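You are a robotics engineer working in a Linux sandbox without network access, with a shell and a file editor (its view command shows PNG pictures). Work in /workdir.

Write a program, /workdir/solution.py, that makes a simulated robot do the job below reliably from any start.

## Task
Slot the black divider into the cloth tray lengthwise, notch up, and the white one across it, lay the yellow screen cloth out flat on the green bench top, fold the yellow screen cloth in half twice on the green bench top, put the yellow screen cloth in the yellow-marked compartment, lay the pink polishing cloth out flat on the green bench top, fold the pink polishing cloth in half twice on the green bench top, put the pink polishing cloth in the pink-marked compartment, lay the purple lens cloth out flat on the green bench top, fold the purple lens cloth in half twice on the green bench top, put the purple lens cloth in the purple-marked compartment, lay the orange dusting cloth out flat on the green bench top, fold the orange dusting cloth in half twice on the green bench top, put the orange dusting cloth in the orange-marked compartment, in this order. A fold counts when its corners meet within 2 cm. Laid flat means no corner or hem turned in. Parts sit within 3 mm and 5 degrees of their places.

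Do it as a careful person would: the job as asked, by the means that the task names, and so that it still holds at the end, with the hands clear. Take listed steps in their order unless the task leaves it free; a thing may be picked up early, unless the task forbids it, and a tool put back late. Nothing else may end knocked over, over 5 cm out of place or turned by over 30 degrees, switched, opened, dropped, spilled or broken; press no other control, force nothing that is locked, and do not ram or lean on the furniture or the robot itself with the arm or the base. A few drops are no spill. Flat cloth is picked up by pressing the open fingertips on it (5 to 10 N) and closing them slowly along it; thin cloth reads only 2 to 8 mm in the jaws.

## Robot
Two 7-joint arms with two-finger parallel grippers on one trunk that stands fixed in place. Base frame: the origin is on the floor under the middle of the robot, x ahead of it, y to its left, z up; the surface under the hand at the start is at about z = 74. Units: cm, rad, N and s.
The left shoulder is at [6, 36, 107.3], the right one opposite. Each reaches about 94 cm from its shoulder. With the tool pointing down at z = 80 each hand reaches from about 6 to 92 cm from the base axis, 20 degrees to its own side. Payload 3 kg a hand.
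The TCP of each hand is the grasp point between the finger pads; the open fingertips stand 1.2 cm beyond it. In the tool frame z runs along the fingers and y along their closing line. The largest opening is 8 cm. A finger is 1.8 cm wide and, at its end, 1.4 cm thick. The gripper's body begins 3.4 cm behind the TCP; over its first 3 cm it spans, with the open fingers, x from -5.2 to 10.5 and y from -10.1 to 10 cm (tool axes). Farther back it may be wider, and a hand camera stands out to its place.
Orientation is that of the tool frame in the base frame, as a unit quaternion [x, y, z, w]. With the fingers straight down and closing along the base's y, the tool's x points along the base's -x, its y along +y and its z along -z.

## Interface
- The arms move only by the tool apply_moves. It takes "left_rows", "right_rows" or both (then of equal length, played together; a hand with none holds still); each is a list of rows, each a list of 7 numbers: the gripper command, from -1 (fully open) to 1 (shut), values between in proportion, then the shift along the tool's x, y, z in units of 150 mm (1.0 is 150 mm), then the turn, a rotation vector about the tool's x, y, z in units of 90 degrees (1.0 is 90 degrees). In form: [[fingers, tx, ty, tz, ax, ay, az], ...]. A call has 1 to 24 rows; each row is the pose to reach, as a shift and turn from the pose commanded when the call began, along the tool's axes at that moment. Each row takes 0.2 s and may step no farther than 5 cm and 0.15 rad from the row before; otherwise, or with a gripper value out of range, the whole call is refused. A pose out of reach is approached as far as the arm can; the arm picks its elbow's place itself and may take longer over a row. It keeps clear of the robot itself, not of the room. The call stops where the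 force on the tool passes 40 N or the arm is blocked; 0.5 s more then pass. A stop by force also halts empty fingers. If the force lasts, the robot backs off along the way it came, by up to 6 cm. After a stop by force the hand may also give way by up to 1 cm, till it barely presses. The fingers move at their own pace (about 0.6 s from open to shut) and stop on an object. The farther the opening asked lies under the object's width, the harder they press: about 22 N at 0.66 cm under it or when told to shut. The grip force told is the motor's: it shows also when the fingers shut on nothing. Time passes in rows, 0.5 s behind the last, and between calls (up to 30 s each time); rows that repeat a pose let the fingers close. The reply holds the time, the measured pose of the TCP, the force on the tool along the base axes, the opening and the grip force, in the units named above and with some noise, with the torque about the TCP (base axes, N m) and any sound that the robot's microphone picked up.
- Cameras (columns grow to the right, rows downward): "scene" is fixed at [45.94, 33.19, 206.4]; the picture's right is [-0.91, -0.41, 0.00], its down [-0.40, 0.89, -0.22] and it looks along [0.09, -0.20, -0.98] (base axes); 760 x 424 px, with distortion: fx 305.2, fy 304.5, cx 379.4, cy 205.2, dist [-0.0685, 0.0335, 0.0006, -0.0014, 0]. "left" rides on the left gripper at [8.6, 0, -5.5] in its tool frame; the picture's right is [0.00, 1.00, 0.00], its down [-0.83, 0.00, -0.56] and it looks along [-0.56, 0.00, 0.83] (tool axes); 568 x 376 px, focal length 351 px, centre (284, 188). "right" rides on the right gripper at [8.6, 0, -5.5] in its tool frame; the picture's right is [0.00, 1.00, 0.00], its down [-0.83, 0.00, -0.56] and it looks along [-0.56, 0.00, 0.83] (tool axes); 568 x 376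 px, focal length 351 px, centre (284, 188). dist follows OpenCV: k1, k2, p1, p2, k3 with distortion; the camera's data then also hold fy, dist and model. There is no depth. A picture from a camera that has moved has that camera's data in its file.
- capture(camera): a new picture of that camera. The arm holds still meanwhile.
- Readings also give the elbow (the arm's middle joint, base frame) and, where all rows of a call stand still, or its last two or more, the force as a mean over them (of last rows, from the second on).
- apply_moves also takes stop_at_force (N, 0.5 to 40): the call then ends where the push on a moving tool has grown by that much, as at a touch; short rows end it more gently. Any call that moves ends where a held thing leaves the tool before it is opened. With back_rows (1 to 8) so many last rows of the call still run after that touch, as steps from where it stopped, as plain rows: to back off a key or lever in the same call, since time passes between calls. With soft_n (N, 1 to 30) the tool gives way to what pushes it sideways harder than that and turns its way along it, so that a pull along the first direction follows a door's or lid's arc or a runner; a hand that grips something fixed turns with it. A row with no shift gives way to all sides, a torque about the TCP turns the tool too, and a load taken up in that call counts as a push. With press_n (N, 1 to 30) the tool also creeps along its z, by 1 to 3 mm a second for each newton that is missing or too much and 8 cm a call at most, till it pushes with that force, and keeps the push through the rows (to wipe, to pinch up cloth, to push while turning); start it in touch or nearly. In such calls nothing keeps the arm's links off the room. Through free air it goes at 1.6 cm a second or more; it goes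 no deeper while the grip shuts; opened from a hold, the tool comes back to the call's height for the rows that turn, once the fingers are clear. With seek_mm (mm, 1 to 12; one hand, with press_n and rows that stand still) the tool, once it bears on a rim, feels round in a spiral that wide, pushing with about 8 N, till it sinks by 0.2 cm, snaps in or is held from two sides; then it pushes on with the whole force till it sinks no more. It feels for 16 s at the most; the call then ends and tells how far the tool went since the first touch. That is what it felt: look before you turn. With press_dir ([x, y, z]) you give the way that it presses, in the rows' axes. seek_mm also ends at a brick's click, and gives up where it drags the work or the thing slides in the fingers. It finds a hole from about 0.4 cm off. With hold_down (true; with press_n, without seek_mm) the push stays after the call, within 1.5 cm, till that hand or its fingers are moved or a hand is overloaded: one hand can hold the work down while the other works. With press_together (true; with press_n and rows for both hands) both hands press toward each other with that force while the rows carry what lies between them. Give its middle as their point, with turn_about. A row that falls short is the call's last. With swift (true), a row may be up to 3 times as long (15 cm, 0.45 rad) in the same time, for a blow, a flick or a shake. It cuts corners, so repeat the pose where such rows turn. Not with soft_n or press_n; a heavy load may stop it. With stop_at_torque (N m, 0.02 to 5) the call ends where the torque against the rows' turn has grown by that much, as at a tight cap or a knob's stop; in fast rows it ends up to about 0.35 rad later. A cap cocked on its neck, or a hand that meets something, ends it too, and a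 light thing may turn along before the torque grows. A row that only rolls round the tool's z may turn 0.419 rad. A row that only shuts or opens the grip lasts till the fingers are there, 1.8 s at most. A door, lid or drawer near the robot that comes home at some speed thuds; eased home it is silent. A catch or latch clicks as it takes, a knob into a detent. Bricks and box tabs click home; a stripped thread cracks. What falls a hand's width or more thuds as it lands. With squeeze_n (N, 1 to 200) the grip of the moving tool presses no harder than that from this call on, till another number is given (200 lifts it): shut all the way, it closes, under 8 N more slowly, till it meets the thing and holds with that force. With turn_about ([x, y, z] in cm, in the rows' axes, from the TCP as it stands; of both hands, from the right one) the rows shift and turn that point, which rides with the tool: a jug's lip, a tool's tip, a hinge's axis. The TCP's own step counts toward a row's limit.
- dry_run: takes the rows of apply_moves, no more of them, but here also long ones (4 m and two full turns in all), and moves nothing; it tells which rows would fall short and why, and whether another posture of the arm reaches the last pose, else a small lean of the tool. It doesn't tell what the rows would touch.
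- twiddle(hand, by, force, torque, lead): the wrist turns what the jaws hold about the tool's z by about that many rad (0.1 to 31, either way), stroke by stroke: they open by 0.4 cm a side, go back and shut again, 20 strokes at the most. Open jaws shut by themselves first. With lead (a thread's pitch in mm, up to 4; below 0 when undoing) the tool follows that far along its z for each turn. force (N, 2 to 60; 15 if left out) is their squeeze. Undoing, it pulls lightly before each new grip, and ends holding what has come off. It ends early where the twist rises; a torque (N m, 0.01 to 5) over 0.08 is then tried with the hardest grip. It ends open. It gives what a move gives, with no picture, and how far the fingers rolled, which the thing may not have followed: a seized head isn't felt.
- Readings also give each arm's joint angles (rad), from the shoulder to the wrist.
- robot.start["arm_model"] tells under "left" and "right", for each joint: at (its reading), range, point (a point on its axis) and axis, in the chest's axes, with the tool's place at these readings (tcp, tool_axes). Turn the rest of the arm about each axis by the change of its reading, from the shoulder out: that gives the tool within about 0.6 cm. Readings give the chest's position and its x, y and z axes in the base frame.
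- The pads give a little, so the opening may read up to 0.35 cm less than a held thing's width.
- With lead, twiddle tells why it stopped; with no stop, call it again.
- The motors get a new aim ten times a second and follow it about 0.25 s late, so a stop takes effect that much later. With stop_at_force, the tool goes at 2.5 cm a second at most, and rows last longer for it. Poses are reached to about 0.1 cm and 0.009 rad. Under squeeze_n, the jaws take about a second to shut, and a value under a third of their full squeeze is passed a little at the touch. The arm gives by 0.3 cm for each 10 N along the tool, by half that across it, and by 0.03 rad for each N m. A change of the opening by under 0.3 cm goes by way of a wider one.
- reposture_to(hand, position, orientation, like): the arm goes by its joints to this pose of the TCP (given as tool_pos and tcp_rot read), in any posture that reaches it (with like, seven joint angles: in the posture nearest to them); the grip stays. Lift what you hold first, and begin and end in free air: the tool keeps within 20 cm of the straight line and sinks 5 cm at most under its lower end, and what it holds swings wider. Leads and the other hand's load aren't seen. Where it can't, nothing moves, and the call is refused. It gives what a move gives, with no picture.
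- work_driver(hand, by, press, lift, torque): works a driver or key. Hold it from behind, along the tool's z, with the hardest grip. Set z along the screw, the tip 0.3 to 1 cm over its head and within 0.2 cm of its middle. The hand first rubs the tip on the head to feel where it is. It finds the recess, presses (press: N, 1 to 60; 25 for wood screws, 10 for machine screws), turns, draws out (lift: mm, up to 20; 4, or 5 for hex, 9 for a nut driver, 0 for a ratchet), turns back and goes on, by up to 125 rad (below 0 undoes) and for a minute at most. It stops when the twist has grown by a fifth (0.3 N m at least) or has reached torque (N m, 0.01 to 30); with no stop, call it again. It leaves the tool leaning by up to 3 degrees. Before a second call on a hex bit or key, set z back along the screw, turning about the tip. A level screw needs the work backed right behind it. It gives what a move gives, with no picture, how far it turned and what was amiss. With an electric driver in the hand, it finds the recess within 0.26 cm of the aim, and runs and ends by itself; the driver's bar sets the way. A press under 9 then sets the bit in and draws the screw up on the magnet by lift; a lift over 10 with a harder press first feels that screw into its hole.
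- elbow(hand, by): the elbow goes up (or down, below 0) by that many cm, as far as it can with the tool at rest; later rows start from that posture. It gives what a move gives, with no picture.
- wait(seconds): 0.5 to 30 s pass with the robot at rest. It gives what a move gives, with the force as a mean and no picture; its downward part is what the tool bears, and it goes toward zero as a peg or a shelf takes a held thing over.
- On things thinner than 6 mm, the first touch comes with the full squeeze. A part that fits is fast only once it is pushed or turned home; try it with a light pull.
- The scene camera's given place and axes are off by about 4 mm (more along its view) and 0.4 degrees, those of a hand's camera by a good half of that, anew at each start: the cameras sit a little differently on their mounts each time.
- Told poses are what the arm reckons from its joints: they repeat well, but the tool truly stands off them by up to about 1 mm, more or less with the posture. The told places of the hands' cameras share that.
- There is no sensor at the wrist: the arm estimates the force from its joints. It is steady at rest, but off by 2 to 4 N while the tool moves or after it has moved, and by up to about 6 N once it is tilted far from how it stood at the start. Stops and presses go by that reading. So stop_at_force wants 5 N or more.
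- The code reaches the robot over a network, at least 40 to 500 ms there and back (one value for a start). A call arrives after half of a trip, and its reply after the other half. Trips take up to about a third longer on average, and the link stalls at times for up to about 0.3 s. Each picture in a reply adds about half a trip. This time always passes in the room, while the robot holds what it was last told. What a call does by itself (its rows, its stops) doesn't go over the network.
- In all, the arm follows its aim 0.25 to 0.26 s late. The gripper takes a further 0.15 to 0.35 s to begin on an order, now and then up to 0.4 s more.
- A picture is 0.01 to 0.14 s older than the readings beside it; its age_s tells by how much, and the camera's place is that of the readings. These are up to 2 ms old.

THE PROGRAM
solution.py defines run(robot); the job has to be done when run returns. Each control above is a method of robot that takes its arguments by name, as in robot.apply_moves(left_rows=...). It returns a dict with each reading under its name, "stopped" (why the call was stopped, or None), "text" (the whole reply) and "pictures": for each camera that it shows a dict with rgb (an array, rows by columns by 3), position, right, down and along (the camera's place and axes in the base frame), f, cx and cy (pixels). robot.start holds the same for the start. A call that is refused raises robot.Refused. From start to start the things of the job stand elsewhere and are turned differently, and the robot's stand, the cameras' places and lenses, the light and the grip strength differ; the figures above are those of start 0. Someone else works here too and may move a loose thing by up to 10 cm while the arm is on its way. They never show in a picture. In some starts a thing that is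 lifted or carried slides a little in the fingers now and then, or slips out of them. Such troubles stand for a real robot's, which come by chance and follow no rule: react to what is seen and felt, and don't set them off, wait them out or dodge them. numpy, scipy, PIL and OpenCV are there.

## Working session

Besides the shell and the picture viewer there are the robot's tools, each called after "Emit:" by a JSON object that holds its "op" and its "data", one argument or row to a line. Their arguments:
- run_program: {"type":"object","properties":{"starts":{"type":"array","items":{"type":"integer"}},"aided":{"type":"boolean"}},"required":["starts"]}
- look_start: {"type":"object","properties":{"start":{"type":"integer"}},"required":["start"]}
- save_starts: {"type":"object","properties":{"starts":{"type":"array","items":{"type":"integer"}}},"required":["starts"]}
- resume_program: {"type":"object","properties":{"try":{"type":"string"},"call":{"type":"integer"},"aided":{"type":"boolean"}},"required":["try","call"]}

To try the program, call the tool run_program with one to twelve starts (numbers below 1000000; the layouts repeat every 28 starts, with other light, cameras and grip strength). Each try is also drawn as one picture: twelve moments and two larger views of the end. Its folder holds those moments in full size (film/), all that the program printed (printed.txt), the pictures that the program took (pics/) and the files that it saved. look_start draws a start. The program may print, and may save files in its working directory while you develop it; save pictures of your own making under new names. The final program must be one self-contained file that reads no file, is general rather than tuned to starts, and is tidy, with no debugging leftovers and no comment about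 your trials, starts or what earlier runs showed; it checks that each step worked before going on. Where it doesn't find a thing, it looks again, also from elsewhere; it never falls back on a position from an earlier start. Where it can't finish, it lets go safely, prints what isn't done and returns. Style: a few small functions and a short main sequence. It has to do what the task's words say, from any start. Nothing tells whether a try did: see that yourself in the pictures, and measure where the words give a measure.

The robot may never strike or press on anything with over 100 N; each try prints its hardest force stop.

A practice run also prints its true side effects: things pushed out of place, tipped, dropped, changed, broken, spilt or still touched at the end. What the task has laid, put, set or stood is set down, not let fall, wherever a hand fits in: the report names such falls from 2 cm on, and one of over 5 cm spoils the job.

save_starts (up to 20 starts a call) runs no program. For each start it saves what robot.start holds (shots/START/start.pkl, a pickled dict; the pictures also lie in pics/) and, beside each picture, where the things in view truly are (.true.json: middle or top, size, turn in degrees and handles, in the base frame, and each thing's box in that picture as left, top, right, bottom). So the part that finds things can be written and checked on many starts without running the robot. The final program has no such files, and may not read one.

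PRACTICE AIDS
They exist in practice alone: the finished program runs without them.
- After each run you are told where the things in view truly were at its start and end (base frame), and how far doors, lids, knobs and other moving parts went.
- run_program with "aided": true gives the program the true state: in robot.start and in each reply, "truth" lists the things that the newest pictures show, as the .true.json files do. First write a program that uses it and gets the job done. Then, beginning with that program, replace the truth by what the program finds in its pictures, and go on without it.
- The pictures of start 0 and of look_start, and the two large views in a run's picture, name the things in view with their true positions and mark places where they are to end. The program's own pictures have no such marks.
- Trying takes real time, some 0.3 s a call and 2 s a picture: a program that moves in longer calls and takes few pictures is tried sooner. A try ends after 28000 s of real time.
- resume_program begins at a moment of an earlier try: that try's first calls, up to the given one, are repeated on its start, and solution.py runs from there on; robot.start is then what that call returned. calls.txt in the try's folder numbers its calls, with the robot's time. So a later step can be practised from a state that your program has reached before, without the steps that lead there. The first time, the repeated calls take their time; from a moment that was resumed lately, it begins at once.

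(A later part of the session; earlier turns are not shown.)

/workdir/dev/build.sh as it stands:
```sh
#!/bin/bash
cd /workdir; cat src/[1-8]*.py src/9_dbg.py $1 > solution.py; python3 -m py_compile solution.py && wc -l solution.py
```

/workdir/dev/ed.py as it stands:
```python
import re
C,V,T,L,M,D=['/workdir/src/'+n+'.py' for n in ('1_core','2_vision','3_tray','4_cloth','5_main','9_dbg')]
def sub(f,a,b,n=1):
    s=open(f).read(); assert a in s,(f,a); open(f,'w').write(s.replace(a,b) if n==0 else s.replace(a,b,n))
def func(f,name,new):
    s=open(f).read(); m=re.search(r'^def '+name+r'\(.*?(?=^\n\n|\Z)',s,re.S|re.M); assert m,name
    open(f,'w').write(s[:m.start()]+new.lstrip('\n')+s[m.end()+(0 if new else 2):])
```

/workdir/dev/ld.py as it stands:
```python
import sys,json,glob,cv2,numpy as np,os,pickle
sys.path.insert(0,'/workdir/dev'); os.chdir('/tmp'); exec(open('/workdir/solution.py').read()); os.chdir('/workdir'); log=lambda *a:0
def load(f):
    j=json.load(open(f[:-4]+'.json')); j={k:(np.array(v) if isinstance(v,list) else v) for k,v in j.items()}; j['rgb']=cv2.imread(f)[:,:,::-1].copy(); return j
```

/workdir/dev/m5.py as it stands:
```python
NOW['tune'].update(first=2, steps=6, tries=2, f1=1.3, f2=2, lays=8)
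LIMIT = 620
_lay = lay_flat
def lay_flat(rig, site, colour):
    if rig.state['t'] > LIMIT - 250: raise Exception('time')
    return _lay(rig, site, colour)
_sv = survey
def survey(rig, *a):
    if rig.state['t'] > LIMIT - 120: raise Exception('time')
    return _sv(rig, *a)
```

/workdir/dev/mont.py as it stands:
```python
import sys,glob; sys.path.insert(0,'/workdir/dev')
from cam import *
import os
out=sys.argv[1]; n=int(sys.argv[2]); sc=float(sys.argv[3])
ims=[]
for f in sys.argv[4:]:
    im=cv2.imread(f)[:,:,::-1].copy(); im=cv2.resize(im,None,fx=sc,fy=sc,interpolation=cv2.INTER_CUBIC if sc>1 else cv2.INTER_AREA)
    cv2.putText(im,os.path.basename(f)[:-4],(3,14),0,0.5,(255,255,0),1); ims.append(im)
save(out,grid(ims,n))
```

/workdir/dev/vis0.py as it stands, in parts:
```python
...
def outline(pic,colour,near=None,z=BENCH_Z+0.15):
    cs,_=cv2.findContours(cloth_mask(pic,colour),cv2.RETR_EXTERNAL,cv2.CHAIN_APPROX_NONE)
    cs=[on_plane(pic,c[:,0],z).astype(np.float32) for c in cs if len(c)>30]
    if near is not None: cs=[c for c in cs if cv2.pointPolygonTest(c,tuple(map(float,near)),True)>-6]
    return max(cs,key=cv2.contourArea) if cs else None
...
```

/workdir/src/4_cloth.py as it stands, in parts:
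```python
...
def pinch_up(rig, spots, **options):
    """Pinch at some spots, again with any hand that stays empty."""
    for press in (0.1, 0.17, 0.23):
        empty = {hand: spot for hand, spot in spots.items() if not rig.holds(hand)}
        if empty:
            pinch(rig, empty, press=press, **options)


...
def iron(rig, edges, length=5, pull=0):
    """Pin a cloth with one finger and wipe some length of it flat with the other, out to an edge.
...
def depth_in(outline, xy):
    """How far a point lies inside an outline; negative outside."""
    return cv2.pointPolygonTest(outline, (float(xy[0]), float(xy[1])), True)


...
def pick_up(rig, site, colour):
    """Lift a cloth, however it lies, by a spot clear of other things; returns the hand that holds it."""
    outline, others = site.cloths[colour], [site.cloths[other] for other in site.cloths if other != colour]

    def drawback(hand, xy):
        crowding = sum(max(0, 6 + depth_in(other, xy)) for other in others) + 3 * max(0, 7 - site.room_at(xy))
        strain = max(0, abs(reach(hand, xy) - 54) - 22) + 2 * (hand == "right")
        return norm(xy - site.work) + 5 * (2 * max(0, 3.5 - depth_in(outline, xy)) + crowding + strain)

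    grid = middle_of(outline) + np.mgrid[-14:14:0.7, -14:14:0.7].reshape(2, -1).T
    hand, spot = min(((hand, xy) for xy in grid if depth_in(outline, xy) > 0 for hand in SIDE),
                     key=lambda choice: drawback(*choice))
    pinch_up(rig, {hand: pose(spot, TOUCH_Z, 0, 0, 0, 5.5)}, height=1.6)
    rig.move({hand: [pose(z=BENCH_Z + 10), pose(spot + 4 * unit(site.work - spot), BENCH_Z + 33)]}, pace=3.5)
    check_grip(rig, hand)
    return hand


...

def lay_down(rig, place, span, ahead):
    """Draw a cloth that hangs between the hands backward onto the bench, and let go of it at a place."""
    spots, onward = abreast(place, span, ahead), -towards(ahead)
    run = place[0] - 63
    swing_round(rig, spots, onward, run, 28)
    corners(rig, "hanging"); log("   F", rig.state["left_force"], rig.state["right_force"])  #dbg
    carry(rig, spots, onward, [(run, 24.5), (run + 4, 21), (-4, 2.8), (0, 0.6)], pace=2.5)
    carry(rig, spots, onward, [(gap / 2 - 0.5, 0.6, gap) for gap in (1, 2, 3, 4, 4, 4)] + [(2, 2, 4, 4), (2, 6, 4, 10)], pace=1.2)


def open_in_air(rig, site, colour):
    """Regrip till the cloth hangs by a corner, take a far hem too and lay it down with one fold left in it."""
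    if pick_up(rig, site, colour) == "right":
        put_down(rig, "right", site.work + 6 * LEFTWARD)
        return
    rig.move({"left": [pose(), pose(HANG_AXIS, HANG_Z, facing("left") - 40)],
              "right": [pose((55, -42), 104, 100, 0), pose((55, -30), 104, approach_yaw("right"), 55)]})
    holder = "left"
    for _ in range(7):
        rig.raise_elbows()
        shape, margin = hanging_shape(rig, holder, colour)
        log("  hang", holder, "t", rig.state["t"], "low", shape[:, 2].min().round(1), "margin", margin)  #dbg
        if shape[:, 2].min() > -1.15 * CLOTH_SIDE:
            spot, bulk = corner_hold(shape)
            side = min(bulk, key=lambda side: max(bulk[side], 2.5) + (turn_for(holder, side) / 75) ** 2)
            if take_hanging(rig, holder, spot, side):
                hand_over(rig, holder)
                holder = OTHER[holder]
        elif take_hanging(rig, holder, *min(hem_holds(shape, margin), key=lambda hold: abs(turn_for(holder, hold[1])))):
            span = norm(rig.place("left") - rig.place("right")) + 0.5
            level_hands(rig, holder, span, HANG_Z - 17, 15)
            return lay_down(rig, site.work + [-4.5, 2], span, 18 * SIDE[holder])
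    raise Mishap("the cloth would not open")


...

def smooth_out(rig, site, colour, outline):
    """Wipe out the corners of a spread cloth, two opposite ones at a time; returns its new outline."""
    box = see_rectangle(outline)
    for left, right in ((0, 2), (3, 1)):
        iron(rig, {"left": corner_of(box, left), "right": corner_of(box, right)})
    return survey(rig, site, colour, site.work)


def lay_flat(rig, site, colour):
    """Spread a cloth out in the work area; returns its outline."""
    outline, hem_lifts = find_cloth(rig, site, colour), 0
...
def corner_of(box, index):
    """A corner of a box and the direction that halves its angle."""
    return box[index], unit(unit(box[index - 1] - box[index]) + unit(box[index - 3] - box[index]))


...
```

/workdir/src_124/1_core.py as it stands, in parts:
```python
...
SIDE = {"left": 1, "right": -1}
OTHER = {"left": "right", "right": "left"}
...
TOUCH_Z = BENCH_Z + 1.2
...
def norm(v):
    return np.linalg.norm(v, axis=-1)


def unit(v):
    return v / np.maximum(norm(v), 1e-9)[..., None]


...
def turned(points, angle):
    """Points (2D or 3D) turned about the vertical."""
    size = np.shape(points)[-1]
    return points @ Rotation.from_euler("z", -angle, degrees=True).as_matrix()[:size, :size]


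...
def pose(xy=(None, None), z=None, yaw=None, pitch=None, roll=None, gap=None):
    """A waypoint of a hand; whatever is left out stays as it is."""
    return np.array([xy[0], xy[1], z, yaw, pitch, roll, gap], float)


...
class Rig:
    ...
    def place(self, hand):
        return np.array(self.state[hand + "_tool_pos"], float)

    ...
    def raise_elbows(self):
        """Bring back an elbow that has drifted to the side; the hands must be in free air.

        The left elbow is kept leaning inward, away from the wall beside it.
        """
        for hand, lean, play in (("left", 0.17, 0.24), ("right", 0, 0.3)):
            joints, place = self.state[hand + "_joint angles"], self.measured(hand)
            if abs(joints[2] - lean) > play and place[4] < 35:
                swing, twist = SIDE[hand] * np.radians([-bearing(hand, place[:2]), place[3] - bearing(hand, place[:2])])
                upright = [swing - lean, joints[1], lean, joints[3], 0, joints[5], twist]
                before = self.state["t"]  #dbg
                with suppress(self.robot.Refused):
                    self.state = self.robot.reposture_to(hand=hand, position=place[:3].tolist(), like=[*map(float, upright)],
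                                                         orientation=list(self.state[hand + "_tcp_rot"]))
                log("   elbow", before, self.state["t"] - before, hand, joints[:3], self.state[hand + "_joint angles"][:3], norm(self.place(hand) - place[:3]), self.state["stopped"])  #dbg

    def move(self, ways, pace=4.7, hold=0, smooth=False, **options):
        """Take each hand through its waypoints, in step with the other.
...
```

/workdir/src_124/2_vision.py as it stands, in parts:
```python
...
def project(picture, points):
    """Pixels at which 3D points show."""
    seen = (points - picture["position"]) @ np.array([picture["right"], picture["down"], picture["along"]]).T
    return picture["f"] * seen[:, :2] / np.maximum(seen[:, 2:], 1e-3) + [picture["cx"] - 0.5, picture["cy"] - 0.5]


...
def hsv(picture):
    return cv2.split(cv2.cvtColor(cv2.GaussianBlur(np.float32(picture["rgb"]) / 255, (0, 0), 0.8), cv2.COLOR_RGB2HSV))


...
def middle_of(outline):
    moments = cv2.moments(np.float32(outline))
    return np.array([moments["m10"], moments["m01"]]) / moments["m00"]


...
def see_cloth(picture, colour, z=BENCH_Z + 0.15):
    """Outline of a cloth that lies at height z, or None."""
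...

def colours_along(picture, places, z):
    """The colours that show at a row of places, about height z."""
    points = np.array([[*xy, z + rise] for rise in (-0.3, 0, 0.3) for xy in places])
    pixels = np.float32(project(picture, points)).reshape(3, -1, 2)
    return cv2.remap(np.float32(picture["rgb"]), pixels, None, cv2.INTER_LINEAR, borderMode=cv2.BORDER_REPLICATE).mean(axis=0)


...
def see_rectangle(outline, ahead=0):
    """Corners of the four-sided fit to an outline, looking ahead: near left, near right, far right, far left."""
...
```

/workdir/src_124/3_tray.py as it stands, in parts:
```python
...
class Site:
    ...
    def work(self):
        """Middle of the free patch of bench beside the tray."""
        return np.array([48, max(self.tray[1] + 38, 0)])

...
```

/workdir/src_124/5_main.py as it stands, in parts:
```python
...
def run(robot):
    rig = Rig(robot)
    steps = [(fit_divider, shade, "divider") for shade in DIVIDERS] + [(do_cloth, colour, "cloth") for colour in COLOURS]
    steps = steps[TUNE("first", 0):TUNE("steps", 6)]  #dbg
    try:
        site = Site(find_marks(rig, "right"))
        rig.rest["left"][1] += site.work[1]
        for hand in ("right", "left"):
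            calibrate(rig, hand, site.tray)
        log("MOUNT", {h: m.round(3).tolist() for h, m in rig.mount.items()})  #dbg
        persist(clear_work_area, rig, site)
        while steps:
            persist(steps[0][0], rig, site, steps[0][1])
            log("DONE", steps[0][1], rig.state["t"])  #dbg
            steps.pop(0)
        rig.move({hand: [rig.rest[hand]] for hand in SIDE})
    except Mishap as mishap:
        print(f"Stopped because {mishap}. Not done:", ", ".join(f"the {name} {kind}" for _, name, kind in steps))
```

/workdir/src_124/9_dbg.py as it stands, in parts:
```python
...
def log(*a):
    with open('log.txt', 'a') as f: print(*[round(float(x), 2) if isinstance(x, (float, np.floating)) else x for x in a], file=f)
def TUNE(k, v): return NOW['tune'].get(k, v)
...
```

```bash
cd /workdir; awk '$1>417 && $1<440' runs/125_start32/trace.txt | cut -c1-330 | sed 's/  */ /g'; echo; tail -22 runs/124_start183/log.txt | cut -c1-220; echo; grep -B6 -A1 "MISHAP" runs/124_start189/log.txt | cut -c1-250; grep -B5 "MISHAP" runs/124_start186/log.txt | cut -c1-200; awk '$1>118 && $1<127' runs/124_start186/trace.txt | cut -c1-330 | sed 's/  */ /g'
```

```text
417.2 l [ 47.8 11.08 75.42 -92.11 2.91 0.22 0.21] F[-1.2 0.3 4. ] q[ 0.46 0.49 0.07 2.41 0.05 0.21 -1.13] r [47.16 -5.35 75.36 87.57 2.68 -0.19 0.26] F[-0.3 0.1 4.1] q[ 0.36 0.55 0.23 2.31 -0.3 0.27 -0.69] {} 
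418.5 l [ 47.79 11.17 78.13 -92.02 3.01 -0.35 0.21] F[-2. 0.9 1.3] q[ 0.44 0.41 0.09 2.43 0.05 0.28 -1.14] r [47.27 -5.48 78.12 88.13 3.16 0.13 0.26] F[-0.4 1.1 -0.7] q[ 0.3 0.48 0.28 2.34 -0.27 0.32 -0.74] {} 
420.4 l [ 47.8 11.1 89.17 -92.11 3.16 0.14 0.21] F[-1.7 0.6 0. ] q[ 0.42 0.12 0.11 2.46 0.07 0.54 -1.14] r [47.15 -5.44 89.16 88.13 3.16 0.13 0.26] F[-0.3 -0.2 -1.5] q[ 0.18 0.2 0.44 2.38 -0.07 0.55 -0.87] {} 
424.6 l [ 26.27 0.35 89.19 -18.19 3.11 0.15 0.21] F[-1.6 1.5 0.7] q[ 0.62 -0.08 0.45 2.72 -0.01 0.46 0.76] r [ 42.03 -4.77 89.23 161.4 15.59 0.11 0.26] F[-0.6 -1.4 0.7] q[-0.03 0.2 0.68 2.36 0.14 0.78 -2.27] {} 
426.6 l [ 28.38 6.98 82.68 -17.96 3.02 0.01 0.21] F[-3.5 -0.3 0.7] q[ 0.52 0.06 0.35 2.85 -0.25 0.2 0.8 ] r [ 44.14 1.91 82.67 162.32 16.28 0.09 0.26] F[-0.7 -0.3 0.4] q[ 0.15 0.52 0.57 2.15 -0.06 0.71 -2.1 ] {} 
427.9 l [ 29.73 10.75 80.07 -17.86 -6.75 0.1 0.21] F[-2.1 -0.5 0.2] q[ 0.39 0.14 0.39 2.81 -0.01 0.3 0.47] r [ 45.56 6.2 79.74 162.01 15.97 -0.15 0.26] F[-1.2 -0.1 0.7] q[ 0.25 0.67 0.52 2. -0.12 0.7 -2.03] {} 
428.6 l [ 29.69 10.82 80.05 -17.86 -6.75 0.1 0.21] F[-3.2 0. -0.4] q[ 0.39 0.14 0.39 2.81 -0.01 0.3 0.47] r [ 45.56 6.19 79.73 161.91 15.99 -0.25 0.26] F[-0.6 -0.2 0. ] q[ 0.25 0.67 0.52 2. -0.12 0.7 -2.03] {} 
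429.4 l [ 29.71 10.82 80.06 -17.86 -6.75 0.1 0.21] F[-2.9 -0.7 -0.2] q[ 0.39 0.14 0.39 2.81 -0.01 0.31 0.47] r [ 45.6 6.09 79.73 161.91 15.99 -0.25 0.26] F[ 0. 0. -0.5] q[ 0.25 0.66 0.52 2. -0.12 0.7 -2.03] {} 
430.9 l [ 31.52 16.45 76.19 -17.9 -8.21 -0.25 0.21] F[-0.8 0.1 0.8] q[ 0.33 0.27 0.25 2.83 -0.12 0.19 0.39] r [ 47.2 11.37 76.12 162.14 16.09 0.55 0.26] F[ 0.6 -2.3 1.1] q[ 0.37 0.85 0.47 1.75 -0.17 0.76 -1.98] {} 
432.4 l [ 31.61 16.48 76.17 -18.35 -7.77 -0.09 1.01] F[-2.8 0.9 -0.7] q[ 0.35 0.27 0.23 2.83 -0.14 0.18 0.39] r [ 47.37 11.39 76.24 161.89 15.97 -0.13 0.91] F[ 0.9 -1.2 0. ] q[ 0.36 0.85 0.47 1.76 -0.16 0.74 -1.98] {} 
435.9 l [ 32.75 20.34 77.55 -17.89 -8.24 -0.02 3.98] F[-1.6 -0.3 -1. ] q[ 0.23 0.19 0.25 2.88 -0.11 0.22 0.27] r [ 48.48 15.28 77.45 162.23 15.85 -0.08 3.98] F[ 0.9 0.2 -1. ] q[ 0.42 0.91 0.48 1.6 -0.17 0.84 -1.95] {} 
436.9 l [ 35.15 17.23 81.12 -17.88 -8.15 0.11 3.98] F[-1.6 0.7 -1.7] q[ 0.22 0.1 0.33 2.79 -0. 0.39 0.24] r [ 51.47 11.49 82.02 162.24 15.98 -0.18 3.98] F[ 0.2 0.9 -0.5] q[ 0.33 0.81 0.5 1.65 -0.15 0.9 -2.02] {} 
437.7 l [ 36.6 15.5 83.22 -17.88 -8.15 0.11 3.98] F[-0.9 1.7 1.5] q[0.22 0.07 0.35 2.73 0.03 0.48 0.24] r [ 52.99 9.45 84.1 161.78 15.97 -0.12 3.98] F[ 0.7 0.8 -0.2] q[ 0.3 0.75 0.49 1.67 -0.11 0.94 -2.06] {} 
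438.7 l [ 37.12 14.86 83.94 -17.89 -8.24 -0.02 3.98] F[-1.9 0.5 -1.2] q[0.23 0.06 0.36 2.71 0.03 0.51 0.24] r [ 53. 9.61 84.26 161.94 16.12 0.35 3.98] F[-0.1 1.3 0.8] q[ 0.3 0.76 0.49 1.65 -0.12 0.96 -2.05] {} 
439.5 l [ 37.11 14.87 83.93 -17.89 -8.24 -0.02 3.98] F[-2.1 0.1 -0.5] q[0.23 0.06 0.36 2.71 0.03 0.51 0.24] r [ 53.02 9.51 84.21 162.13 15.86 -0.18 3.98] F[-0.4 -0.2 0.7] q[ 0.3 0.75 0.49 1.66 -0.12 0.94 -2.06] {} 

   grips 0.14 42.7 [ 0.4 -0.1  0.7] 0.17 42.8 [-0.2  0.1  0.1]
   taut 23.05 24.55 [0.9, -2.5, 1.0] [0.2, 2.3, 0.3] stopped in row 12 (left hand): the force on the tool changed
   grips 0.14 43.2 [ 0.4 -0.1  0.8] 0.17 43.5 [-0.3 -0.1  0.1]
   corners hanging [[62.1, -2.3, 78.9], [63.1, 0.3, 103.0], [62.9, 24.1, 102.3], [63.9, 22.6, 77.7]]
   F [0.4, 0.0, 0.6] [1.2, -0.2, -1.3]
   elbow 230.5 0.9 left [0.124, -0.031, 0.543] [0.124, -0.031, 0.543] 0.01 None
   elbow 231.4 2.2 right [-0.065, -0.309, 0.445] [0.347, -0.283, 0.014] 0.04 None
   edge 23.46
 survey yellow lay t 233.6 area 30 (0.32, 95.6) [10.  10.3 16.7 18.3 19.1 21. ]
  hem flaw 27.0 [ 52.74 -14.23] [ 30.28 -14.3 ]
MISHAP 236.7 ('yellow',) stopped in row 12 (right hand): the force on the tool passed its limit at 59 N (the readings are from after the stop) (hand on the other arm); the commanded pose is now the measured one
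   !! 241.0 1.7 []
   elbow 247.1 1.7 right [0.03, -0.333, -0.56] [-0.515, -0.281, -0.045] 0.04 None
   elbow 256.4 1.9 right [-0.346, -0.293, 0.635] [0.335, -0.23, 0.031] 0.05 None
  hem flaw 25.6 [ 44.5  -16.36] [ 68.65 -33.03]
   pinch 275.7 0.14 [75.67] [(1.0, 0.0)]
   pinch 288.7 0.07 [75.7] [(2.0, 0.0)]
   pinch 300.5 0 [75.68] [(7.7, 0.0)]
   !! 301.9 22.3 ['left : row 4 (row 4: the arm would meet the other arm; short by 2.1 cm and 0.0 rad)']
   grips 0.0 32.7 [ -5.4 -12.3  -5.3]
MISHAP 301.9 ('yellow',) the cloth is not in the fingers
   !! 303.2 52.7 ['left : row 1 (row 1: the arm would meet the other arm; short by 4.5 cm and 0.0 rad)']

   !! 470.5 27.2 ['right: row 1 (row 1: the arm would meet the other arm; short by 1.5 cm and 0.14 rad)']
   !! 471.8 4.3 ['right: row 3 (row 3: the arm would meet the other arm; short by 0.5 cm and 0.035 rad)']
   !! 473.0 4.3 ['right: row 2 (row 2: the arm would meet the other arm; short by 0.4 cm and 0.017 rad)']
   !! 474.1 4.3 ['right: row 2 (row 2: the arm would meet the other arm; short by 0.4 cm and 0.017 rad)']
   !! 475.2 4.3 ['right: row 2 (row 2: the arm would meet the other arm; short by 0.4 cm and 0.017 rad)']
   !! 476.3 4.3 ['right: row 2 (row 2: the arm would meet the other arm; short by 0.4 cm and 0.017 rad)']
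MISHAP 476.3 ('yellow',) a hand falls short
   !! 479.6 74.0 ['right: row 1 (row 1: the arm would meet the other arm; short by 1.4 cm and 0.087 rad)']
   aim turn 1 corner [4.9 2.5 3.8] drops [-2.4 14.4 22.  30.1]
   grips 0.27 8.9 [ 4.8 -0.   3.7]
   grips 0.31 11.3 [ 1.9  2.8 -2. ] 0.27 9.3 [ 4.5 -0.2  4. ]
   corners hanging [[67.4, -1.0, 98.9], [63.9, 11.0, 91.9], [60.0, 30.2, 105.1], [59.8, 20.8, 89.3]]
   F [0.8, -2.6, -0.7] [1.8, 0.0, 0.6]
MISHAP 124.4 ('yellow',) stopped in row 3 (left hand): the force on the tool passed its limit at 40 N (the readings are from after the stop); the commanded pose is now the measured one
119.4 l [ 57.97 27.44 103.18 -72.09 3.21 0.07 0.31] F[ 0.8 -2.6 -0.7] q[ 0.04 -0.03 0.1 2.22 0.07 0.93 -1.15] r [ 65.89 3. 103.18 108.07 3.14 0.16 0.27] F[1.8 0. 0.6] q[ 0.34 0.57 0.3 1.38 -0.12 1.2 -1.25] {} 
123.2 l [ 39.66 21.4 76.31 -71.94 3.29 0.54 0.37] F[5. 2.2 8.6] q[ 0.26 0.32 0.12 2.8 0.01 -0.01 -0.89] r [ 47.51 -3.13 75.9 108.24 2.81 -0.37 0.27] F[-0.5 2.4 3. ] q[ 0.41 0.56 0.22 2.26 -0.22 0.32 -1.08] {} 
124.4 l [ 38.88 21.33 75.52 -71.77 2.77 -0.12 2.55] F[0.8 1.2 1.5] q[ 0.28 0.34 0.12 2.8 0.01 -0.03 -0.88] r [ 47.18 -3.35 75.72 107.81 3.1 0.42 2.96] F[ 0.8 -1.6 2.1] q[ 0.39 0.56 0.23 2.27 -0.21 0.32 -1.09] {} stopped in row 3 (left hand): the force on the tool passed its limit at 40 N (the readings a
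```

```bash
cd /workdir; awk '$1>464 && $1<473' runs/124_start189/trace.txt | cut -c1-300 | sed 's/  */ /g'; awk '$1>220 && $1<238' runs/124_start183/trace.txt | cut -c1-300 | sed 's/  */ /g'; ls runs/124_start183/pics | grep png | tail -6; python3 dev/mont.py view/a.png 3 0.9 $(ls runs/124_start183/pics/*.png | tail -6)
```

```text
464.6 r [ 42.65 -18.23 114.77 4.73 -25.31 0.12 7.99] F[-1.5 0.2 -1.1] q[ 0.48 -0.2 -0.09 2.05 0.12 1.71 0.3 ] l [ 57.97 25.98 106.04 -60.26 0.2 0.12 7.99] F[ 0.3 -2.4 -1.2] q[ 0.08 -0.04 0.11 2.15 0.01 1.03 -0.86] {} 
469.1 r [ 30.9 12.76 101.05 -0.07 -29.8 -0.26 7.99] F[-0.9 -1.3 -1.1] q[0.74 0.24 0.23 1.92 0.38 1.32 0.82] l [ 57.93 26.01 106.03 -60.1 0.2 0.11 7.99] F[-1. -2.1 -0.2] q[ 1.34 -0.11 -1.12 2.15 -0.11 1.03 -0.78] {} 
470.5 r [ 30.93 12.71 101.07 -0.03 -29.66 -0.13 7.99] F[-1. -1.1 -1. ] q[0.74 0.24 0.23 1.92 0.38 1.32 0.82] {} 
471.8 r [ 30.93 12.71 101.06 -0.03 -29.66 -0.13 7.99] F[-1. -1.1 -1. ] q[0.74 0.24 0.23 1.92 0.38 1.32 0.82] {} 
224.2 l [ 35.61 23.71 75.99 -89.84 3. 0.08 0.14] F[3.6 0.5 5.3] q[ 0.19 0.29 0.25 2.9 0.35 -0.07 -1.48] r [35.49 0.02 76.19 89.92 3.16 -0.08 0.17] F[3.6 0.8 4.2] q[ 0.66 0.45 0.17 2.49 -0.22 0.17 -0.55] {} 
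227.2 l [ 33.39 23.69 81.07 -90.17 2.78 -9.89 4.01] F[ 0.2 -1. 0.6] q[ 0.12 0.01 0.31 2.92 0.32 0.36 -1.46] r [33.45 -0.03 80.96 89.93 2.6 10.23 3.98] F[-0.4 -0.5 1.5] q[ 0.37 0.33 0.48 2.49 0.03 0.44 -0.76] {} 
230.5 l [ 48.09 11.64 109.87 -89.96 -27.82 -0.16 7.99] F[-0.2 -0.1 1.3] q[ 0.12 -0.03 0.54 2.02 -0.36 1.48 -0.81] r [ 42.95 -22.03 95.97 45.03 -0.17 0.19 7.99] F[ 1.2 -0.9 -0.1] q[-0.07 -0.31 0.45 2.69 0.2 0.74 -0.57] {} 
236.7 l [ 46.57 -9.12 92.8 -17.24 -2.35 -4.41 5.74] F[-0.3 0.8 0.5] q[ 0.34 0.39 0.5 1.99 -0.14 0.81 0.61] {} stopped in row 12 (right hand): the force on the tool passed its limit at 59 N (the readings are from after the stop) (hand on the other arm); the commanded pose is now the me
107_left.png
124_left.png
131_left.png
134_left.png
136_left.png
139_right.png
```

View /workdir/view/a.png

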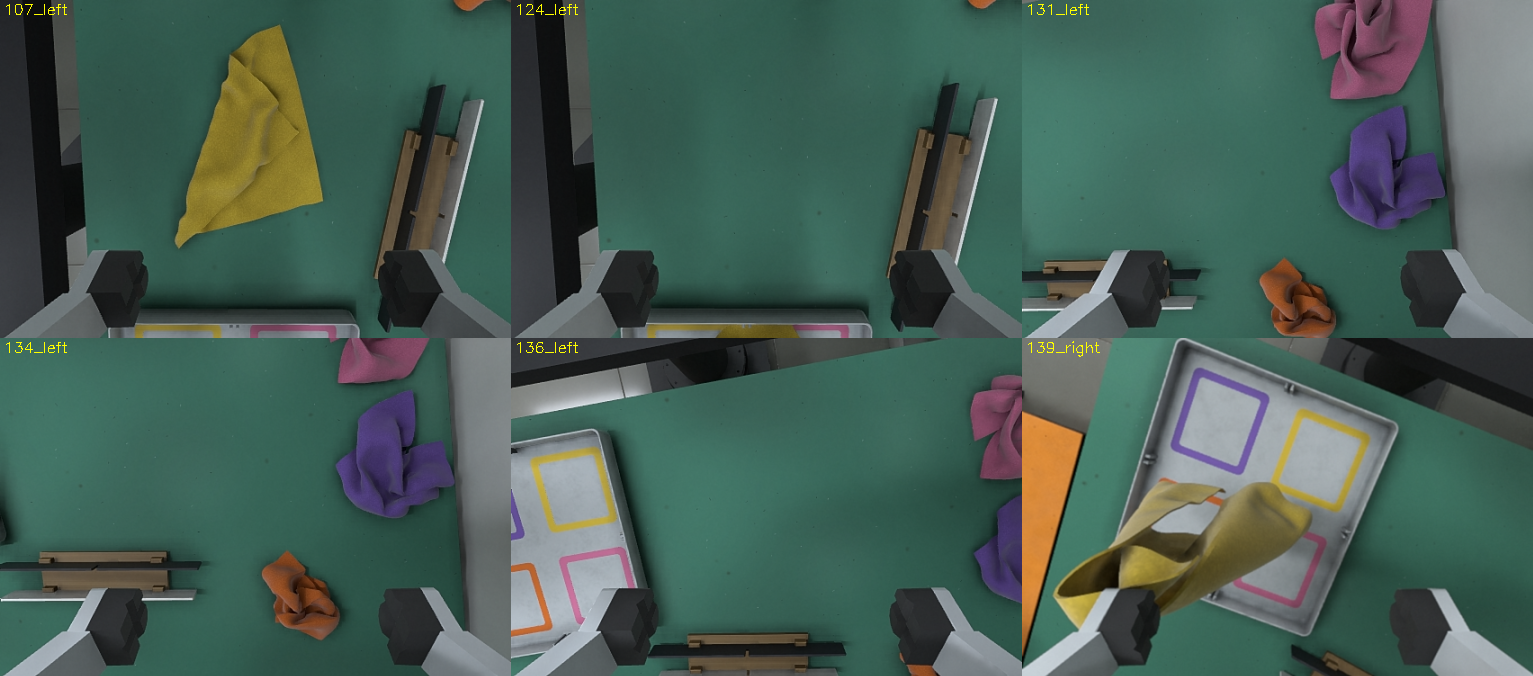

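```bash
cd /workdir; python3 - <<'P'
exec(open('/workdir/dev/ed.py').read())
sub(C,'("right", 0, 0.3)','("right", -0.05, 0.2)')
sub(M,'rig.rest["left"][1] += site.work[1]','rig.rest["left"][1] += max(site.work[1], 8)')
func(L,'smooth_out','''def smooth_out(rig, site, colour, outline):
    """Wipe out the corners of a spread cloth, two opposite ones at a time; returns its new outline.

    The last diagonal stays a little stretched, which sets back the layer that will lie inside the second fold.
    """
    box = see_rectangle(outline)
    for left, right, pull in ((3, 1, 0), (0, 2, TUNE("pull", 0.3))):
        iron(rig, {"left": corner_of(box, left), "right": corner_of(box, right)}, pull=pull)
    return survey(rig, site, colour, site.work)
''')
sub(L,'def lay_down(rig, place, span, ahead):','def lay_down(rig, place, span, ahead, low=0.6):')
sub(L,'(-4, 2.8), (0, 0.6)]','(-4, 2.8), (0, low)]')
sub(L,'(gap / 2 - 0.5, 0.6, gap)','(gap / 2 - 0.5, low, gap)')
sub(L,'span, 18 * SIDE[holder])','span, 18 * SIDE[holder], 1)')
sub(L,'''    pinch_up(rig, {hand: pose(spot, TOUCH_Z, 0, 0, 0, 5.5)}, height=1.6)
''','''    if norm(rig.place(OTHER[hand])[:2] - spot) < 30:
        rig.move({OTHER[hand]: [rig.rest[OTHER[hand]]]})
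    pinch_up(rig, {hand: pose(spot, TOUCH_Z, 0, 0, 0, 5.5)}, height=1.6)
''')
sub(V,'def colours_along(','''def see_rumples(picture, outline, z):
    """How strongly the brightness changes inside an outline, as it does at ridges and stray hems."""
    grid = middle_of(outline) + np.mgrid[-14:14:0.1, -14:14:0.1].reshape(2, -1).T
    pixels = np.float32(project(picture, np.column_stack([grid, np.full(len(grid), z)]))).reshape(280, 280, 2)
    value = cv2.GaussianBlur(cv2.remap(hsv(picture)[2], pixels, None, cv2.INTER_LINEAR), (0, 0), 1.5)
    inside = cv2.fillPoly(np.zeros((280, 280), np.uint8), [np.int32((outline - grid[0]) * 10)[:, ::-1].copy()], 1)
    change = np.hypot(*np.gradient(np.log(value + 0.01), 0.1)) * (distance_transform_edt(inside) > 17)
    return np.sort(change, axis=None)[-100]


def colours_along(''')
P
bash dev/build.sh dev/m5.py
cat > dev/clf2.py <<'P'
exec(open('dev/ld.py').read())
import glob,pickle,os,sys
cache=pickle.load(open('/tmp/g2.pkl','rb')) if os.path.exists('/tmp/g2.pkl') else {}
for d in sorted(glob.glob('runs/*')):
    if d in cache or int(d[5:8])<105 or not os.path.exists(d+'/rec.pkl'): continue
    f=open(d+'/rec.pkl','rb'); out=[]
    while True:
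        try: r=pickle.load(f)
        except Exception: break
        if not isinstance(r,dict) or not r.get('truth') or r['tag']=='lay': continue
        p=dict(r['pic'],rgb=cv2.imdecode(r['pic']['rgb'],1)); z={'in':74.8}.get(r['tag'],74.3)
        o=see_cloth(p,r['col'],z)
        if o is not None: out.append(dict(tag=r['tag'],t=r['t'],col=r['col'],o=o,c=np.array(r['truth']['own_corners']),ru=see_rumples(p,o,z)))
    cache[d]=out
pickle.dump(cache,open('/tmp/g2.pkl','wb'))
R=[]
for d,out in cache.items():
    if int(d[5:8])<int(sys.argv[1]): continue
    n=0
    for i,a in enumerate(out):
        n=n+1 if i and out[i-1]['tag']==a['tag'] else 0
        A=cv2.contourArea(a['o'])
        if (a['tag'],n) in(('f2',1),('in',0)) and A<230:
            c=a['c']; g=norm(c[:,None]-c).max()
            box=see_rectangle(a['o']); k=np.argmin(norm(box-np.median(c[:,:2],0))); box=np.roll(box,-k,0); o=a['o']; L=[]
            for j in (1,3):
                u=unit(box[j]-box[0]); v=turned(u,90)*np.sign(turned(u,90)@(box[4-j]-box[0])); q=(o-box[0]); L.append(np.ptp((q@u)[q@v<4]))
            blunt=max(-depth_in(o,x) for x in box); rag=max(abs(depth_in(np.float32(box),x)) for x in o)
            R.append((a['tag'],g,'%.1f | ru %.2f A%d L %.1f %.1f e %.2f | b %.2f r %.2f tip %.2f | %s %s %d'%(g,a['ru'],A,*L,np.hypot(*np.maximum(np.array(L)-12.3,0)),blunt,rag,-depth_in(o,box[0]),d[5:],a['col'][:3],a['t'])))
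for r in sorted(R):
    if r[0] in sys.argv[2:]: print(r[0],r[2])
P
python3 dev/clf2.py 105 f2 in
```

```text
1449 solution.py
f2 0.9 | ru 0.09 A162 L 13.1 13.0 e 1.06 | b 0.35 r 0.30 tip 0.23 | 125_start32 yel 523
f2 1.0 | ru 0.12 A165 L 13.1 13.2 e 1.16 | b 0.48 r 0.34 tip 0.48 | 110_start139 yel 553
f2 1.0 | ru 0.10 A164 L 13.5 13.0 e 1.38 | b 0.57 r 0.40 tip 0.57 | 124_start190 yel 388
f2 1.0 | ru 0.18 A162 L 13.1 12.7 e 0.83 | b 0.39 r 0.29 tip 0.23 | 108_start151 yel 521
f2 1.2 | ru 0.10 A154 L 12.9 12.6 e 0.70 | b 0.38 r 0.27 tip 0.38 | 110_start138 yel 519
f2 1.3 | ru 0.18 A155 L 12.6 12.6 e 0.42 | b 0.35 r 0.35 tip 0.35 | 107_start32 yel 425
f2 1.3 | ru 0.12 A163 L 13.2 12.8 e 1.04 | b 0.54 r 0.34 tip 0.22 | 124_start187 yel 391
f2 1.3 | ru 0.10 A158 L 13.0 12.6 e 0.72 | b 0.40 r 0.29 tip 0.40 | 108_start145 yel 599
f2 1.3 | ru 0.10 A155 L 12.8 13.0 e 0.83 | b 0.97 r 0.73 tip 0.28 | 117_start32 yel 436
f2 1.3 | ru 0.20 A163 L 12.8 13.3 e 1.09 | b 0.59 r 0.42 tip 0.59 | 124_start185 yel 399
f2 1.4 | ru 0.19 A154 L 12.5 12.7 e 0.49 | b 0.45 r 0.26 tip 0.15 | 106_start32 yel 426
f2 1.5 | ru 0.15 A158 L 13.1 12.5 e 0.86 | b 0.40 r 0.35 tip 0.40 | 109_start32 yel 406
f2 1.6 | ru 0.10 A163 L 13.6 12.8 e 1.38 | b 0.58 r 0.40 tip 0.48 | 110_start140 yel 453
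f2 1.7 | ru 0.17 A160 L 13.1 12.6 e 0.84 | b 0.41 r 0.34 tip 0.39 | 121_start168 yel 510
f2 1.7 | ru 0.09 A163 L 13.2 12.9 e 1.12 | b 0.61 r 0.49 tip 0.61 | 118_start32 yel 445
f2 1.9 | ru 0.14 A160 L 13.1 13.0 e 1.05 | b 0.86 r 0.69 tip 0.77 | 121_start179 yel 459
f2 1.9 | ru 0.09 A163 L 12.8 13.5 e 1.32 | b 0.64 r 0.52 tip 0.64 | 108_start128 yel 472
f2 2.0 | ru 0.16 A159 L 13.1 12.7 e 0.88 | b 0.73 r 0.65 tip 0.73 | 121_start171 yel 477
f2 2.0 | ru 0.14 A165 L 13.2 13.7 e 1.62 | b 1.44 r 1.21 tip 0.65 | 121_start169 yel 467
f2 2.3 | ru 0.87 A154 L 13.1 12.8 e 0.94 | b 1.29 r 1.28 tip 0.83 | 108_start129 yel 492
f2 2.3 | ru 0.09 A160 L 12.4 13.3 e 1.04 | b 1.08 r 0.71 tip 0.45 | 121_start170 yel 529
f2 2.3 | ru 0.12 A159 L 12.4 13.7 e 1.45 | b 1.15 r 0.86 tip 0.63 | 121_start175 yel 431
f2 2.4 | ru 0.33 A165 L 14.2 12.8 e 1.95 | b 0.93 r 0.67 tip 0.93 | 124_start189 yel 448
f2 2.6 | ru 0.12 A165 L 13.5 13.6 e 1.83 | b 0.92 r 0.84 tip 0.92 | 111_start32 yel 408
f2 2.7 | ru 0.19 A153 L 12.3 13.0 e 0.66 | b 0.54 r 0.39 tip 0.12 | 124_start182 yel 592
f2 2.8 | ru 0.18 A163 L 13.7 12.7 e 1.44 | b 1.08 r 0.84 tip 1.08 | 120_start158 yel 544
f2 2.8 | ru 0.34 A160 L 13.6 12.9 e 1.37 | b 0.75 r 0.61 tip 0.75 | 110_start132 yel 627
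f2 2.9 | ru 0.10 A169 L 13.9 13.5 e 1.98 | b 1.19 r 0.97 tip 1.19 | 122_start32 yel 458
f2 2.9 | ru 0.09 A168 L 13.4 13.1 e 1.37 | b 0.59 r 0.47 tip 0.59 | 123_start32 yel 441
f2 3.0 | ru 0.30 A164 L 13.7 13.3 e 1.70 | b 1.38 r 1.03 tip 1.38 | 120_start160 yel 679
f2 3.1 | ru 0.14 A166 L 14.2 12.5 e 1.89 | b 1.25 r 0.99 tip 1.25 | 120_start156 yel 600
f2 3.1 | ru 0.12 A168 L 14.2 13.7 e 2.41 | b 1.12 r 0.87 tip 1.12 | 120_start167 yel 522
f2 3.2 | ru 0.32 A169 L 14.6 12.7 e 2.38 | b 0.96 r 0.79 tip 0.96 | 110_start136 yel 442
f2 3.3 | ru 0.46 A163 L 13.2 12.7 e 1.03 | b 0.69 r 0.53 tip 0.69 | 124_start180 yel 513
f2 3.4 | ru 1.01 A173 L 15.7 14.3 e 3.95 | b 1.75 r 1.04 tip 1.75 | 114_start32 yel 460
f2 3.4 | ru 1.03 A164 L 13.3 13.1 e 1.29 | b 1.31 r 0.90 tip 1.31 | 120_start159 yel 549
f2 3.4 | ru 0.38 A154 L 13.0 12.9 e 0.92 | b 0.67 r 0.47 tip 0.67 | 121_start177 yel 443
f2 3.8 | ru 0.12 A174 L 13.6 13.7 e 1.88 | b 1.06 r 1.05 tip 1.06 | 124_start184 yel 374
f2 4.1 | ru 0.16 A166 L 13.1 13.3 e 1.29 | b 1.05 r 0.80 tip 0.97 | 120_start157 yel 491
f2 4.1 | ru 0.31 A158 L 15.1 13.0 e 2.84 | b 1.95 r 1.58 tip 1.95 | 108_start148 yel 508
f2 4.4 | ru 0.21 A151 L 11.0 13.4 e 1.08 | b 1.10 r 0.69 tip 0.10 | 121_start173 yel 452
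f2 4.7 | ru 0.11 A178 L 14.0 14.4 e 2.73 | b 1.46 r 1.46 tip 1.46 | 121_start174 yel 389
f2 14.9 | ru 0.75 A163 L 13.0 13.4 e 1.33 | b 0.84 r 0.61 tip 0.22 | 124_start186 yel 345
in 1.3 | ru 0.09 A158 L 12.9 13.0 e 0.93 | b 0.76 r 0.60 tip 0.33 | 125_start32 yel 574
in 1.4 | ru 0.11 A176 L 14.1 12.9 e 1.95 | b 1.17 r 1.02 tip 0.36 | 109_start32 yel 499
in 1.5 | ru 0.07 A159 L 13.3 12.7 e 1.08 | b 0.84 r 0.54 tip 0.84 | 124_start190 yel 447
in 1.8 | ru 0.14 A154 L 13.0 12.5 e 0.69 | b 0.70 r 0.56 tip 0.70 | 121_start168 yel 561
in 2.2 | ru 0.24 A183 L 14.0 13.8 e 2.24 | b 1.33 r 1.13 tip 0.47 | 107_start32 yel 462
in 2.7 | ru 0.09 A159 L 12.9 13.1 e 1.00 | b 0.66 r 0.44 tip 0.25 | 124_start187 yel 446
in 2.7 | ru 0.11 A173 L 13.9 14.5 e 2.71 | b 1.44 r 1.28 tip 1.00 | 121_start169 yel 529
in 2.7 | ru 0.09 A161 L 13.3 12.6 e 1.05 | b 0.62 r 0.45 tip 0.62 | 123_start32 yel 494
in 2.7 | ru 0.10 A166 L 13.5 13.9 e 2.03 | b 1.13 r 0.86 tip 0.84 | 122_start32 yel 513
in 2.8 | ru 0.09 A159 L 13.0 12.9 e 0.89 | b 0.46 r 0.38 tip 0.46 | 118_start32 yel 495
in 2.9 | ru 0.10 A161 L 12.9 13.0 e 0.94 | b 0.58 r 0.43 tip 0.03 | 124_start185 yel 453
in 3.0 | ru 0.15 A194 L 15.4 13.7 e 3.43 | b 1.91 r 1.36 tip 1.91 | 121_start170 yel 588
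in 3.0 | ru 0.26 A164 L 14.1 13.2 e 1.99 | b 1.28 r 0.84 tip 1.28 | 120_start160 yel 733
in 3.0 | ru 0.67 A188 L 15.0 12.5 e 2.69 | b 1.39 r 1.11 tip 0.55 | 124_start182 yel 649
in 3.2 | ru 0.13 A157 L 13.2 12.9 e 1.13 | b 0.74 r 0.53 tip 0.51 | 121_start179 yel 512
in 3.2 | ru 0.18 A188 L 15.1 13.6 e 3.07 | b 1.62 r 1.26 tip 1.62 | 121_start175 yel 493
in 3.2 | ru 0.11 A163 L 14.0 14.0 e 2.37 | b 1.57 r 1.29 tip 1.57 | 120_start167 yel 582
in 3.5 | ru 0.17 A176 L 14.2 13.1 e 2.01 | b 1.20 r 1.09 tip 1.20 | 120_start158 yel 606
in 3.7 | ru 0.14 A165 L 13.9 12.2 e 1.63 | b 1.48 r 1.23 tip 1.48 | 120_start157 yel 554
in 4.3 | ru 0.29 A205 L 15.6 13.1 e 3.38 | b 1.95 r 1.39 tip 1.30 | 124_start184 yel 437
in 4.3 | ru 0.13 A184 L 14.4 13.4 e 2.36 | b 0.92 r 0.81 tip 0.84 | 124_start180 yel 571
in 4.5 | ru 0.12 A164 L 13.1 13.1 e 1.19 | b 0.82 r 0.77 tip 0.82 | 120_start156 yel 668
in 4.5 | ru 0.11 A177 L 14.5 14.0 e 2.81 | b 1.80 r 1.43 tip 1.80 | 121_start173 yel 512
in 4.5 | ru 0.75 A154 L 12.9 12.8 e 0.77 | b 1.22 r 1.11 tip 1.22 | 120_start159 yel 614
in 4.6 | ru 0.24 A171 L 13.8 13.1 e 1.68 | b 0.89 r 0.63 tip 0.89 | 121_start177 yel 505
in 16.3 | ru 1.03 A168 L 18.8 12.4 e 6.53 | b 2.25 r 2.03 tip 2.25 | 117_start32 yel 485
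in 16.5 | ru 0.39 A132 L 12.9 16.9 e 4.68 | b 1.71 r 6.02 tip 1.71 | 108_start128 yel 540
in 17.1 | ru 0.71 A189 L 18.4 13.5 e 6.18 | b 1.49 r 2.52 tip 1.49 | 108_start151 yel 557
in 18.4 | ru 0.82 A219 L 20.0 15.1 e 8.15 | b 2.68 r 2.25 tip 2.42 | 108_start148 yel 570
in 19.6 | ru 1.23 A185 L 15.3 13.6 e 3.29 | b 1.33 r 0.86 tip 0.82 | 124_start186 yel 399
in 19.9 | ru 0.78 A203 L 17.6 12.7 e 5.36 | b 1.96 r 1.88 tip 0.56 | 108_start145 yel 639
```

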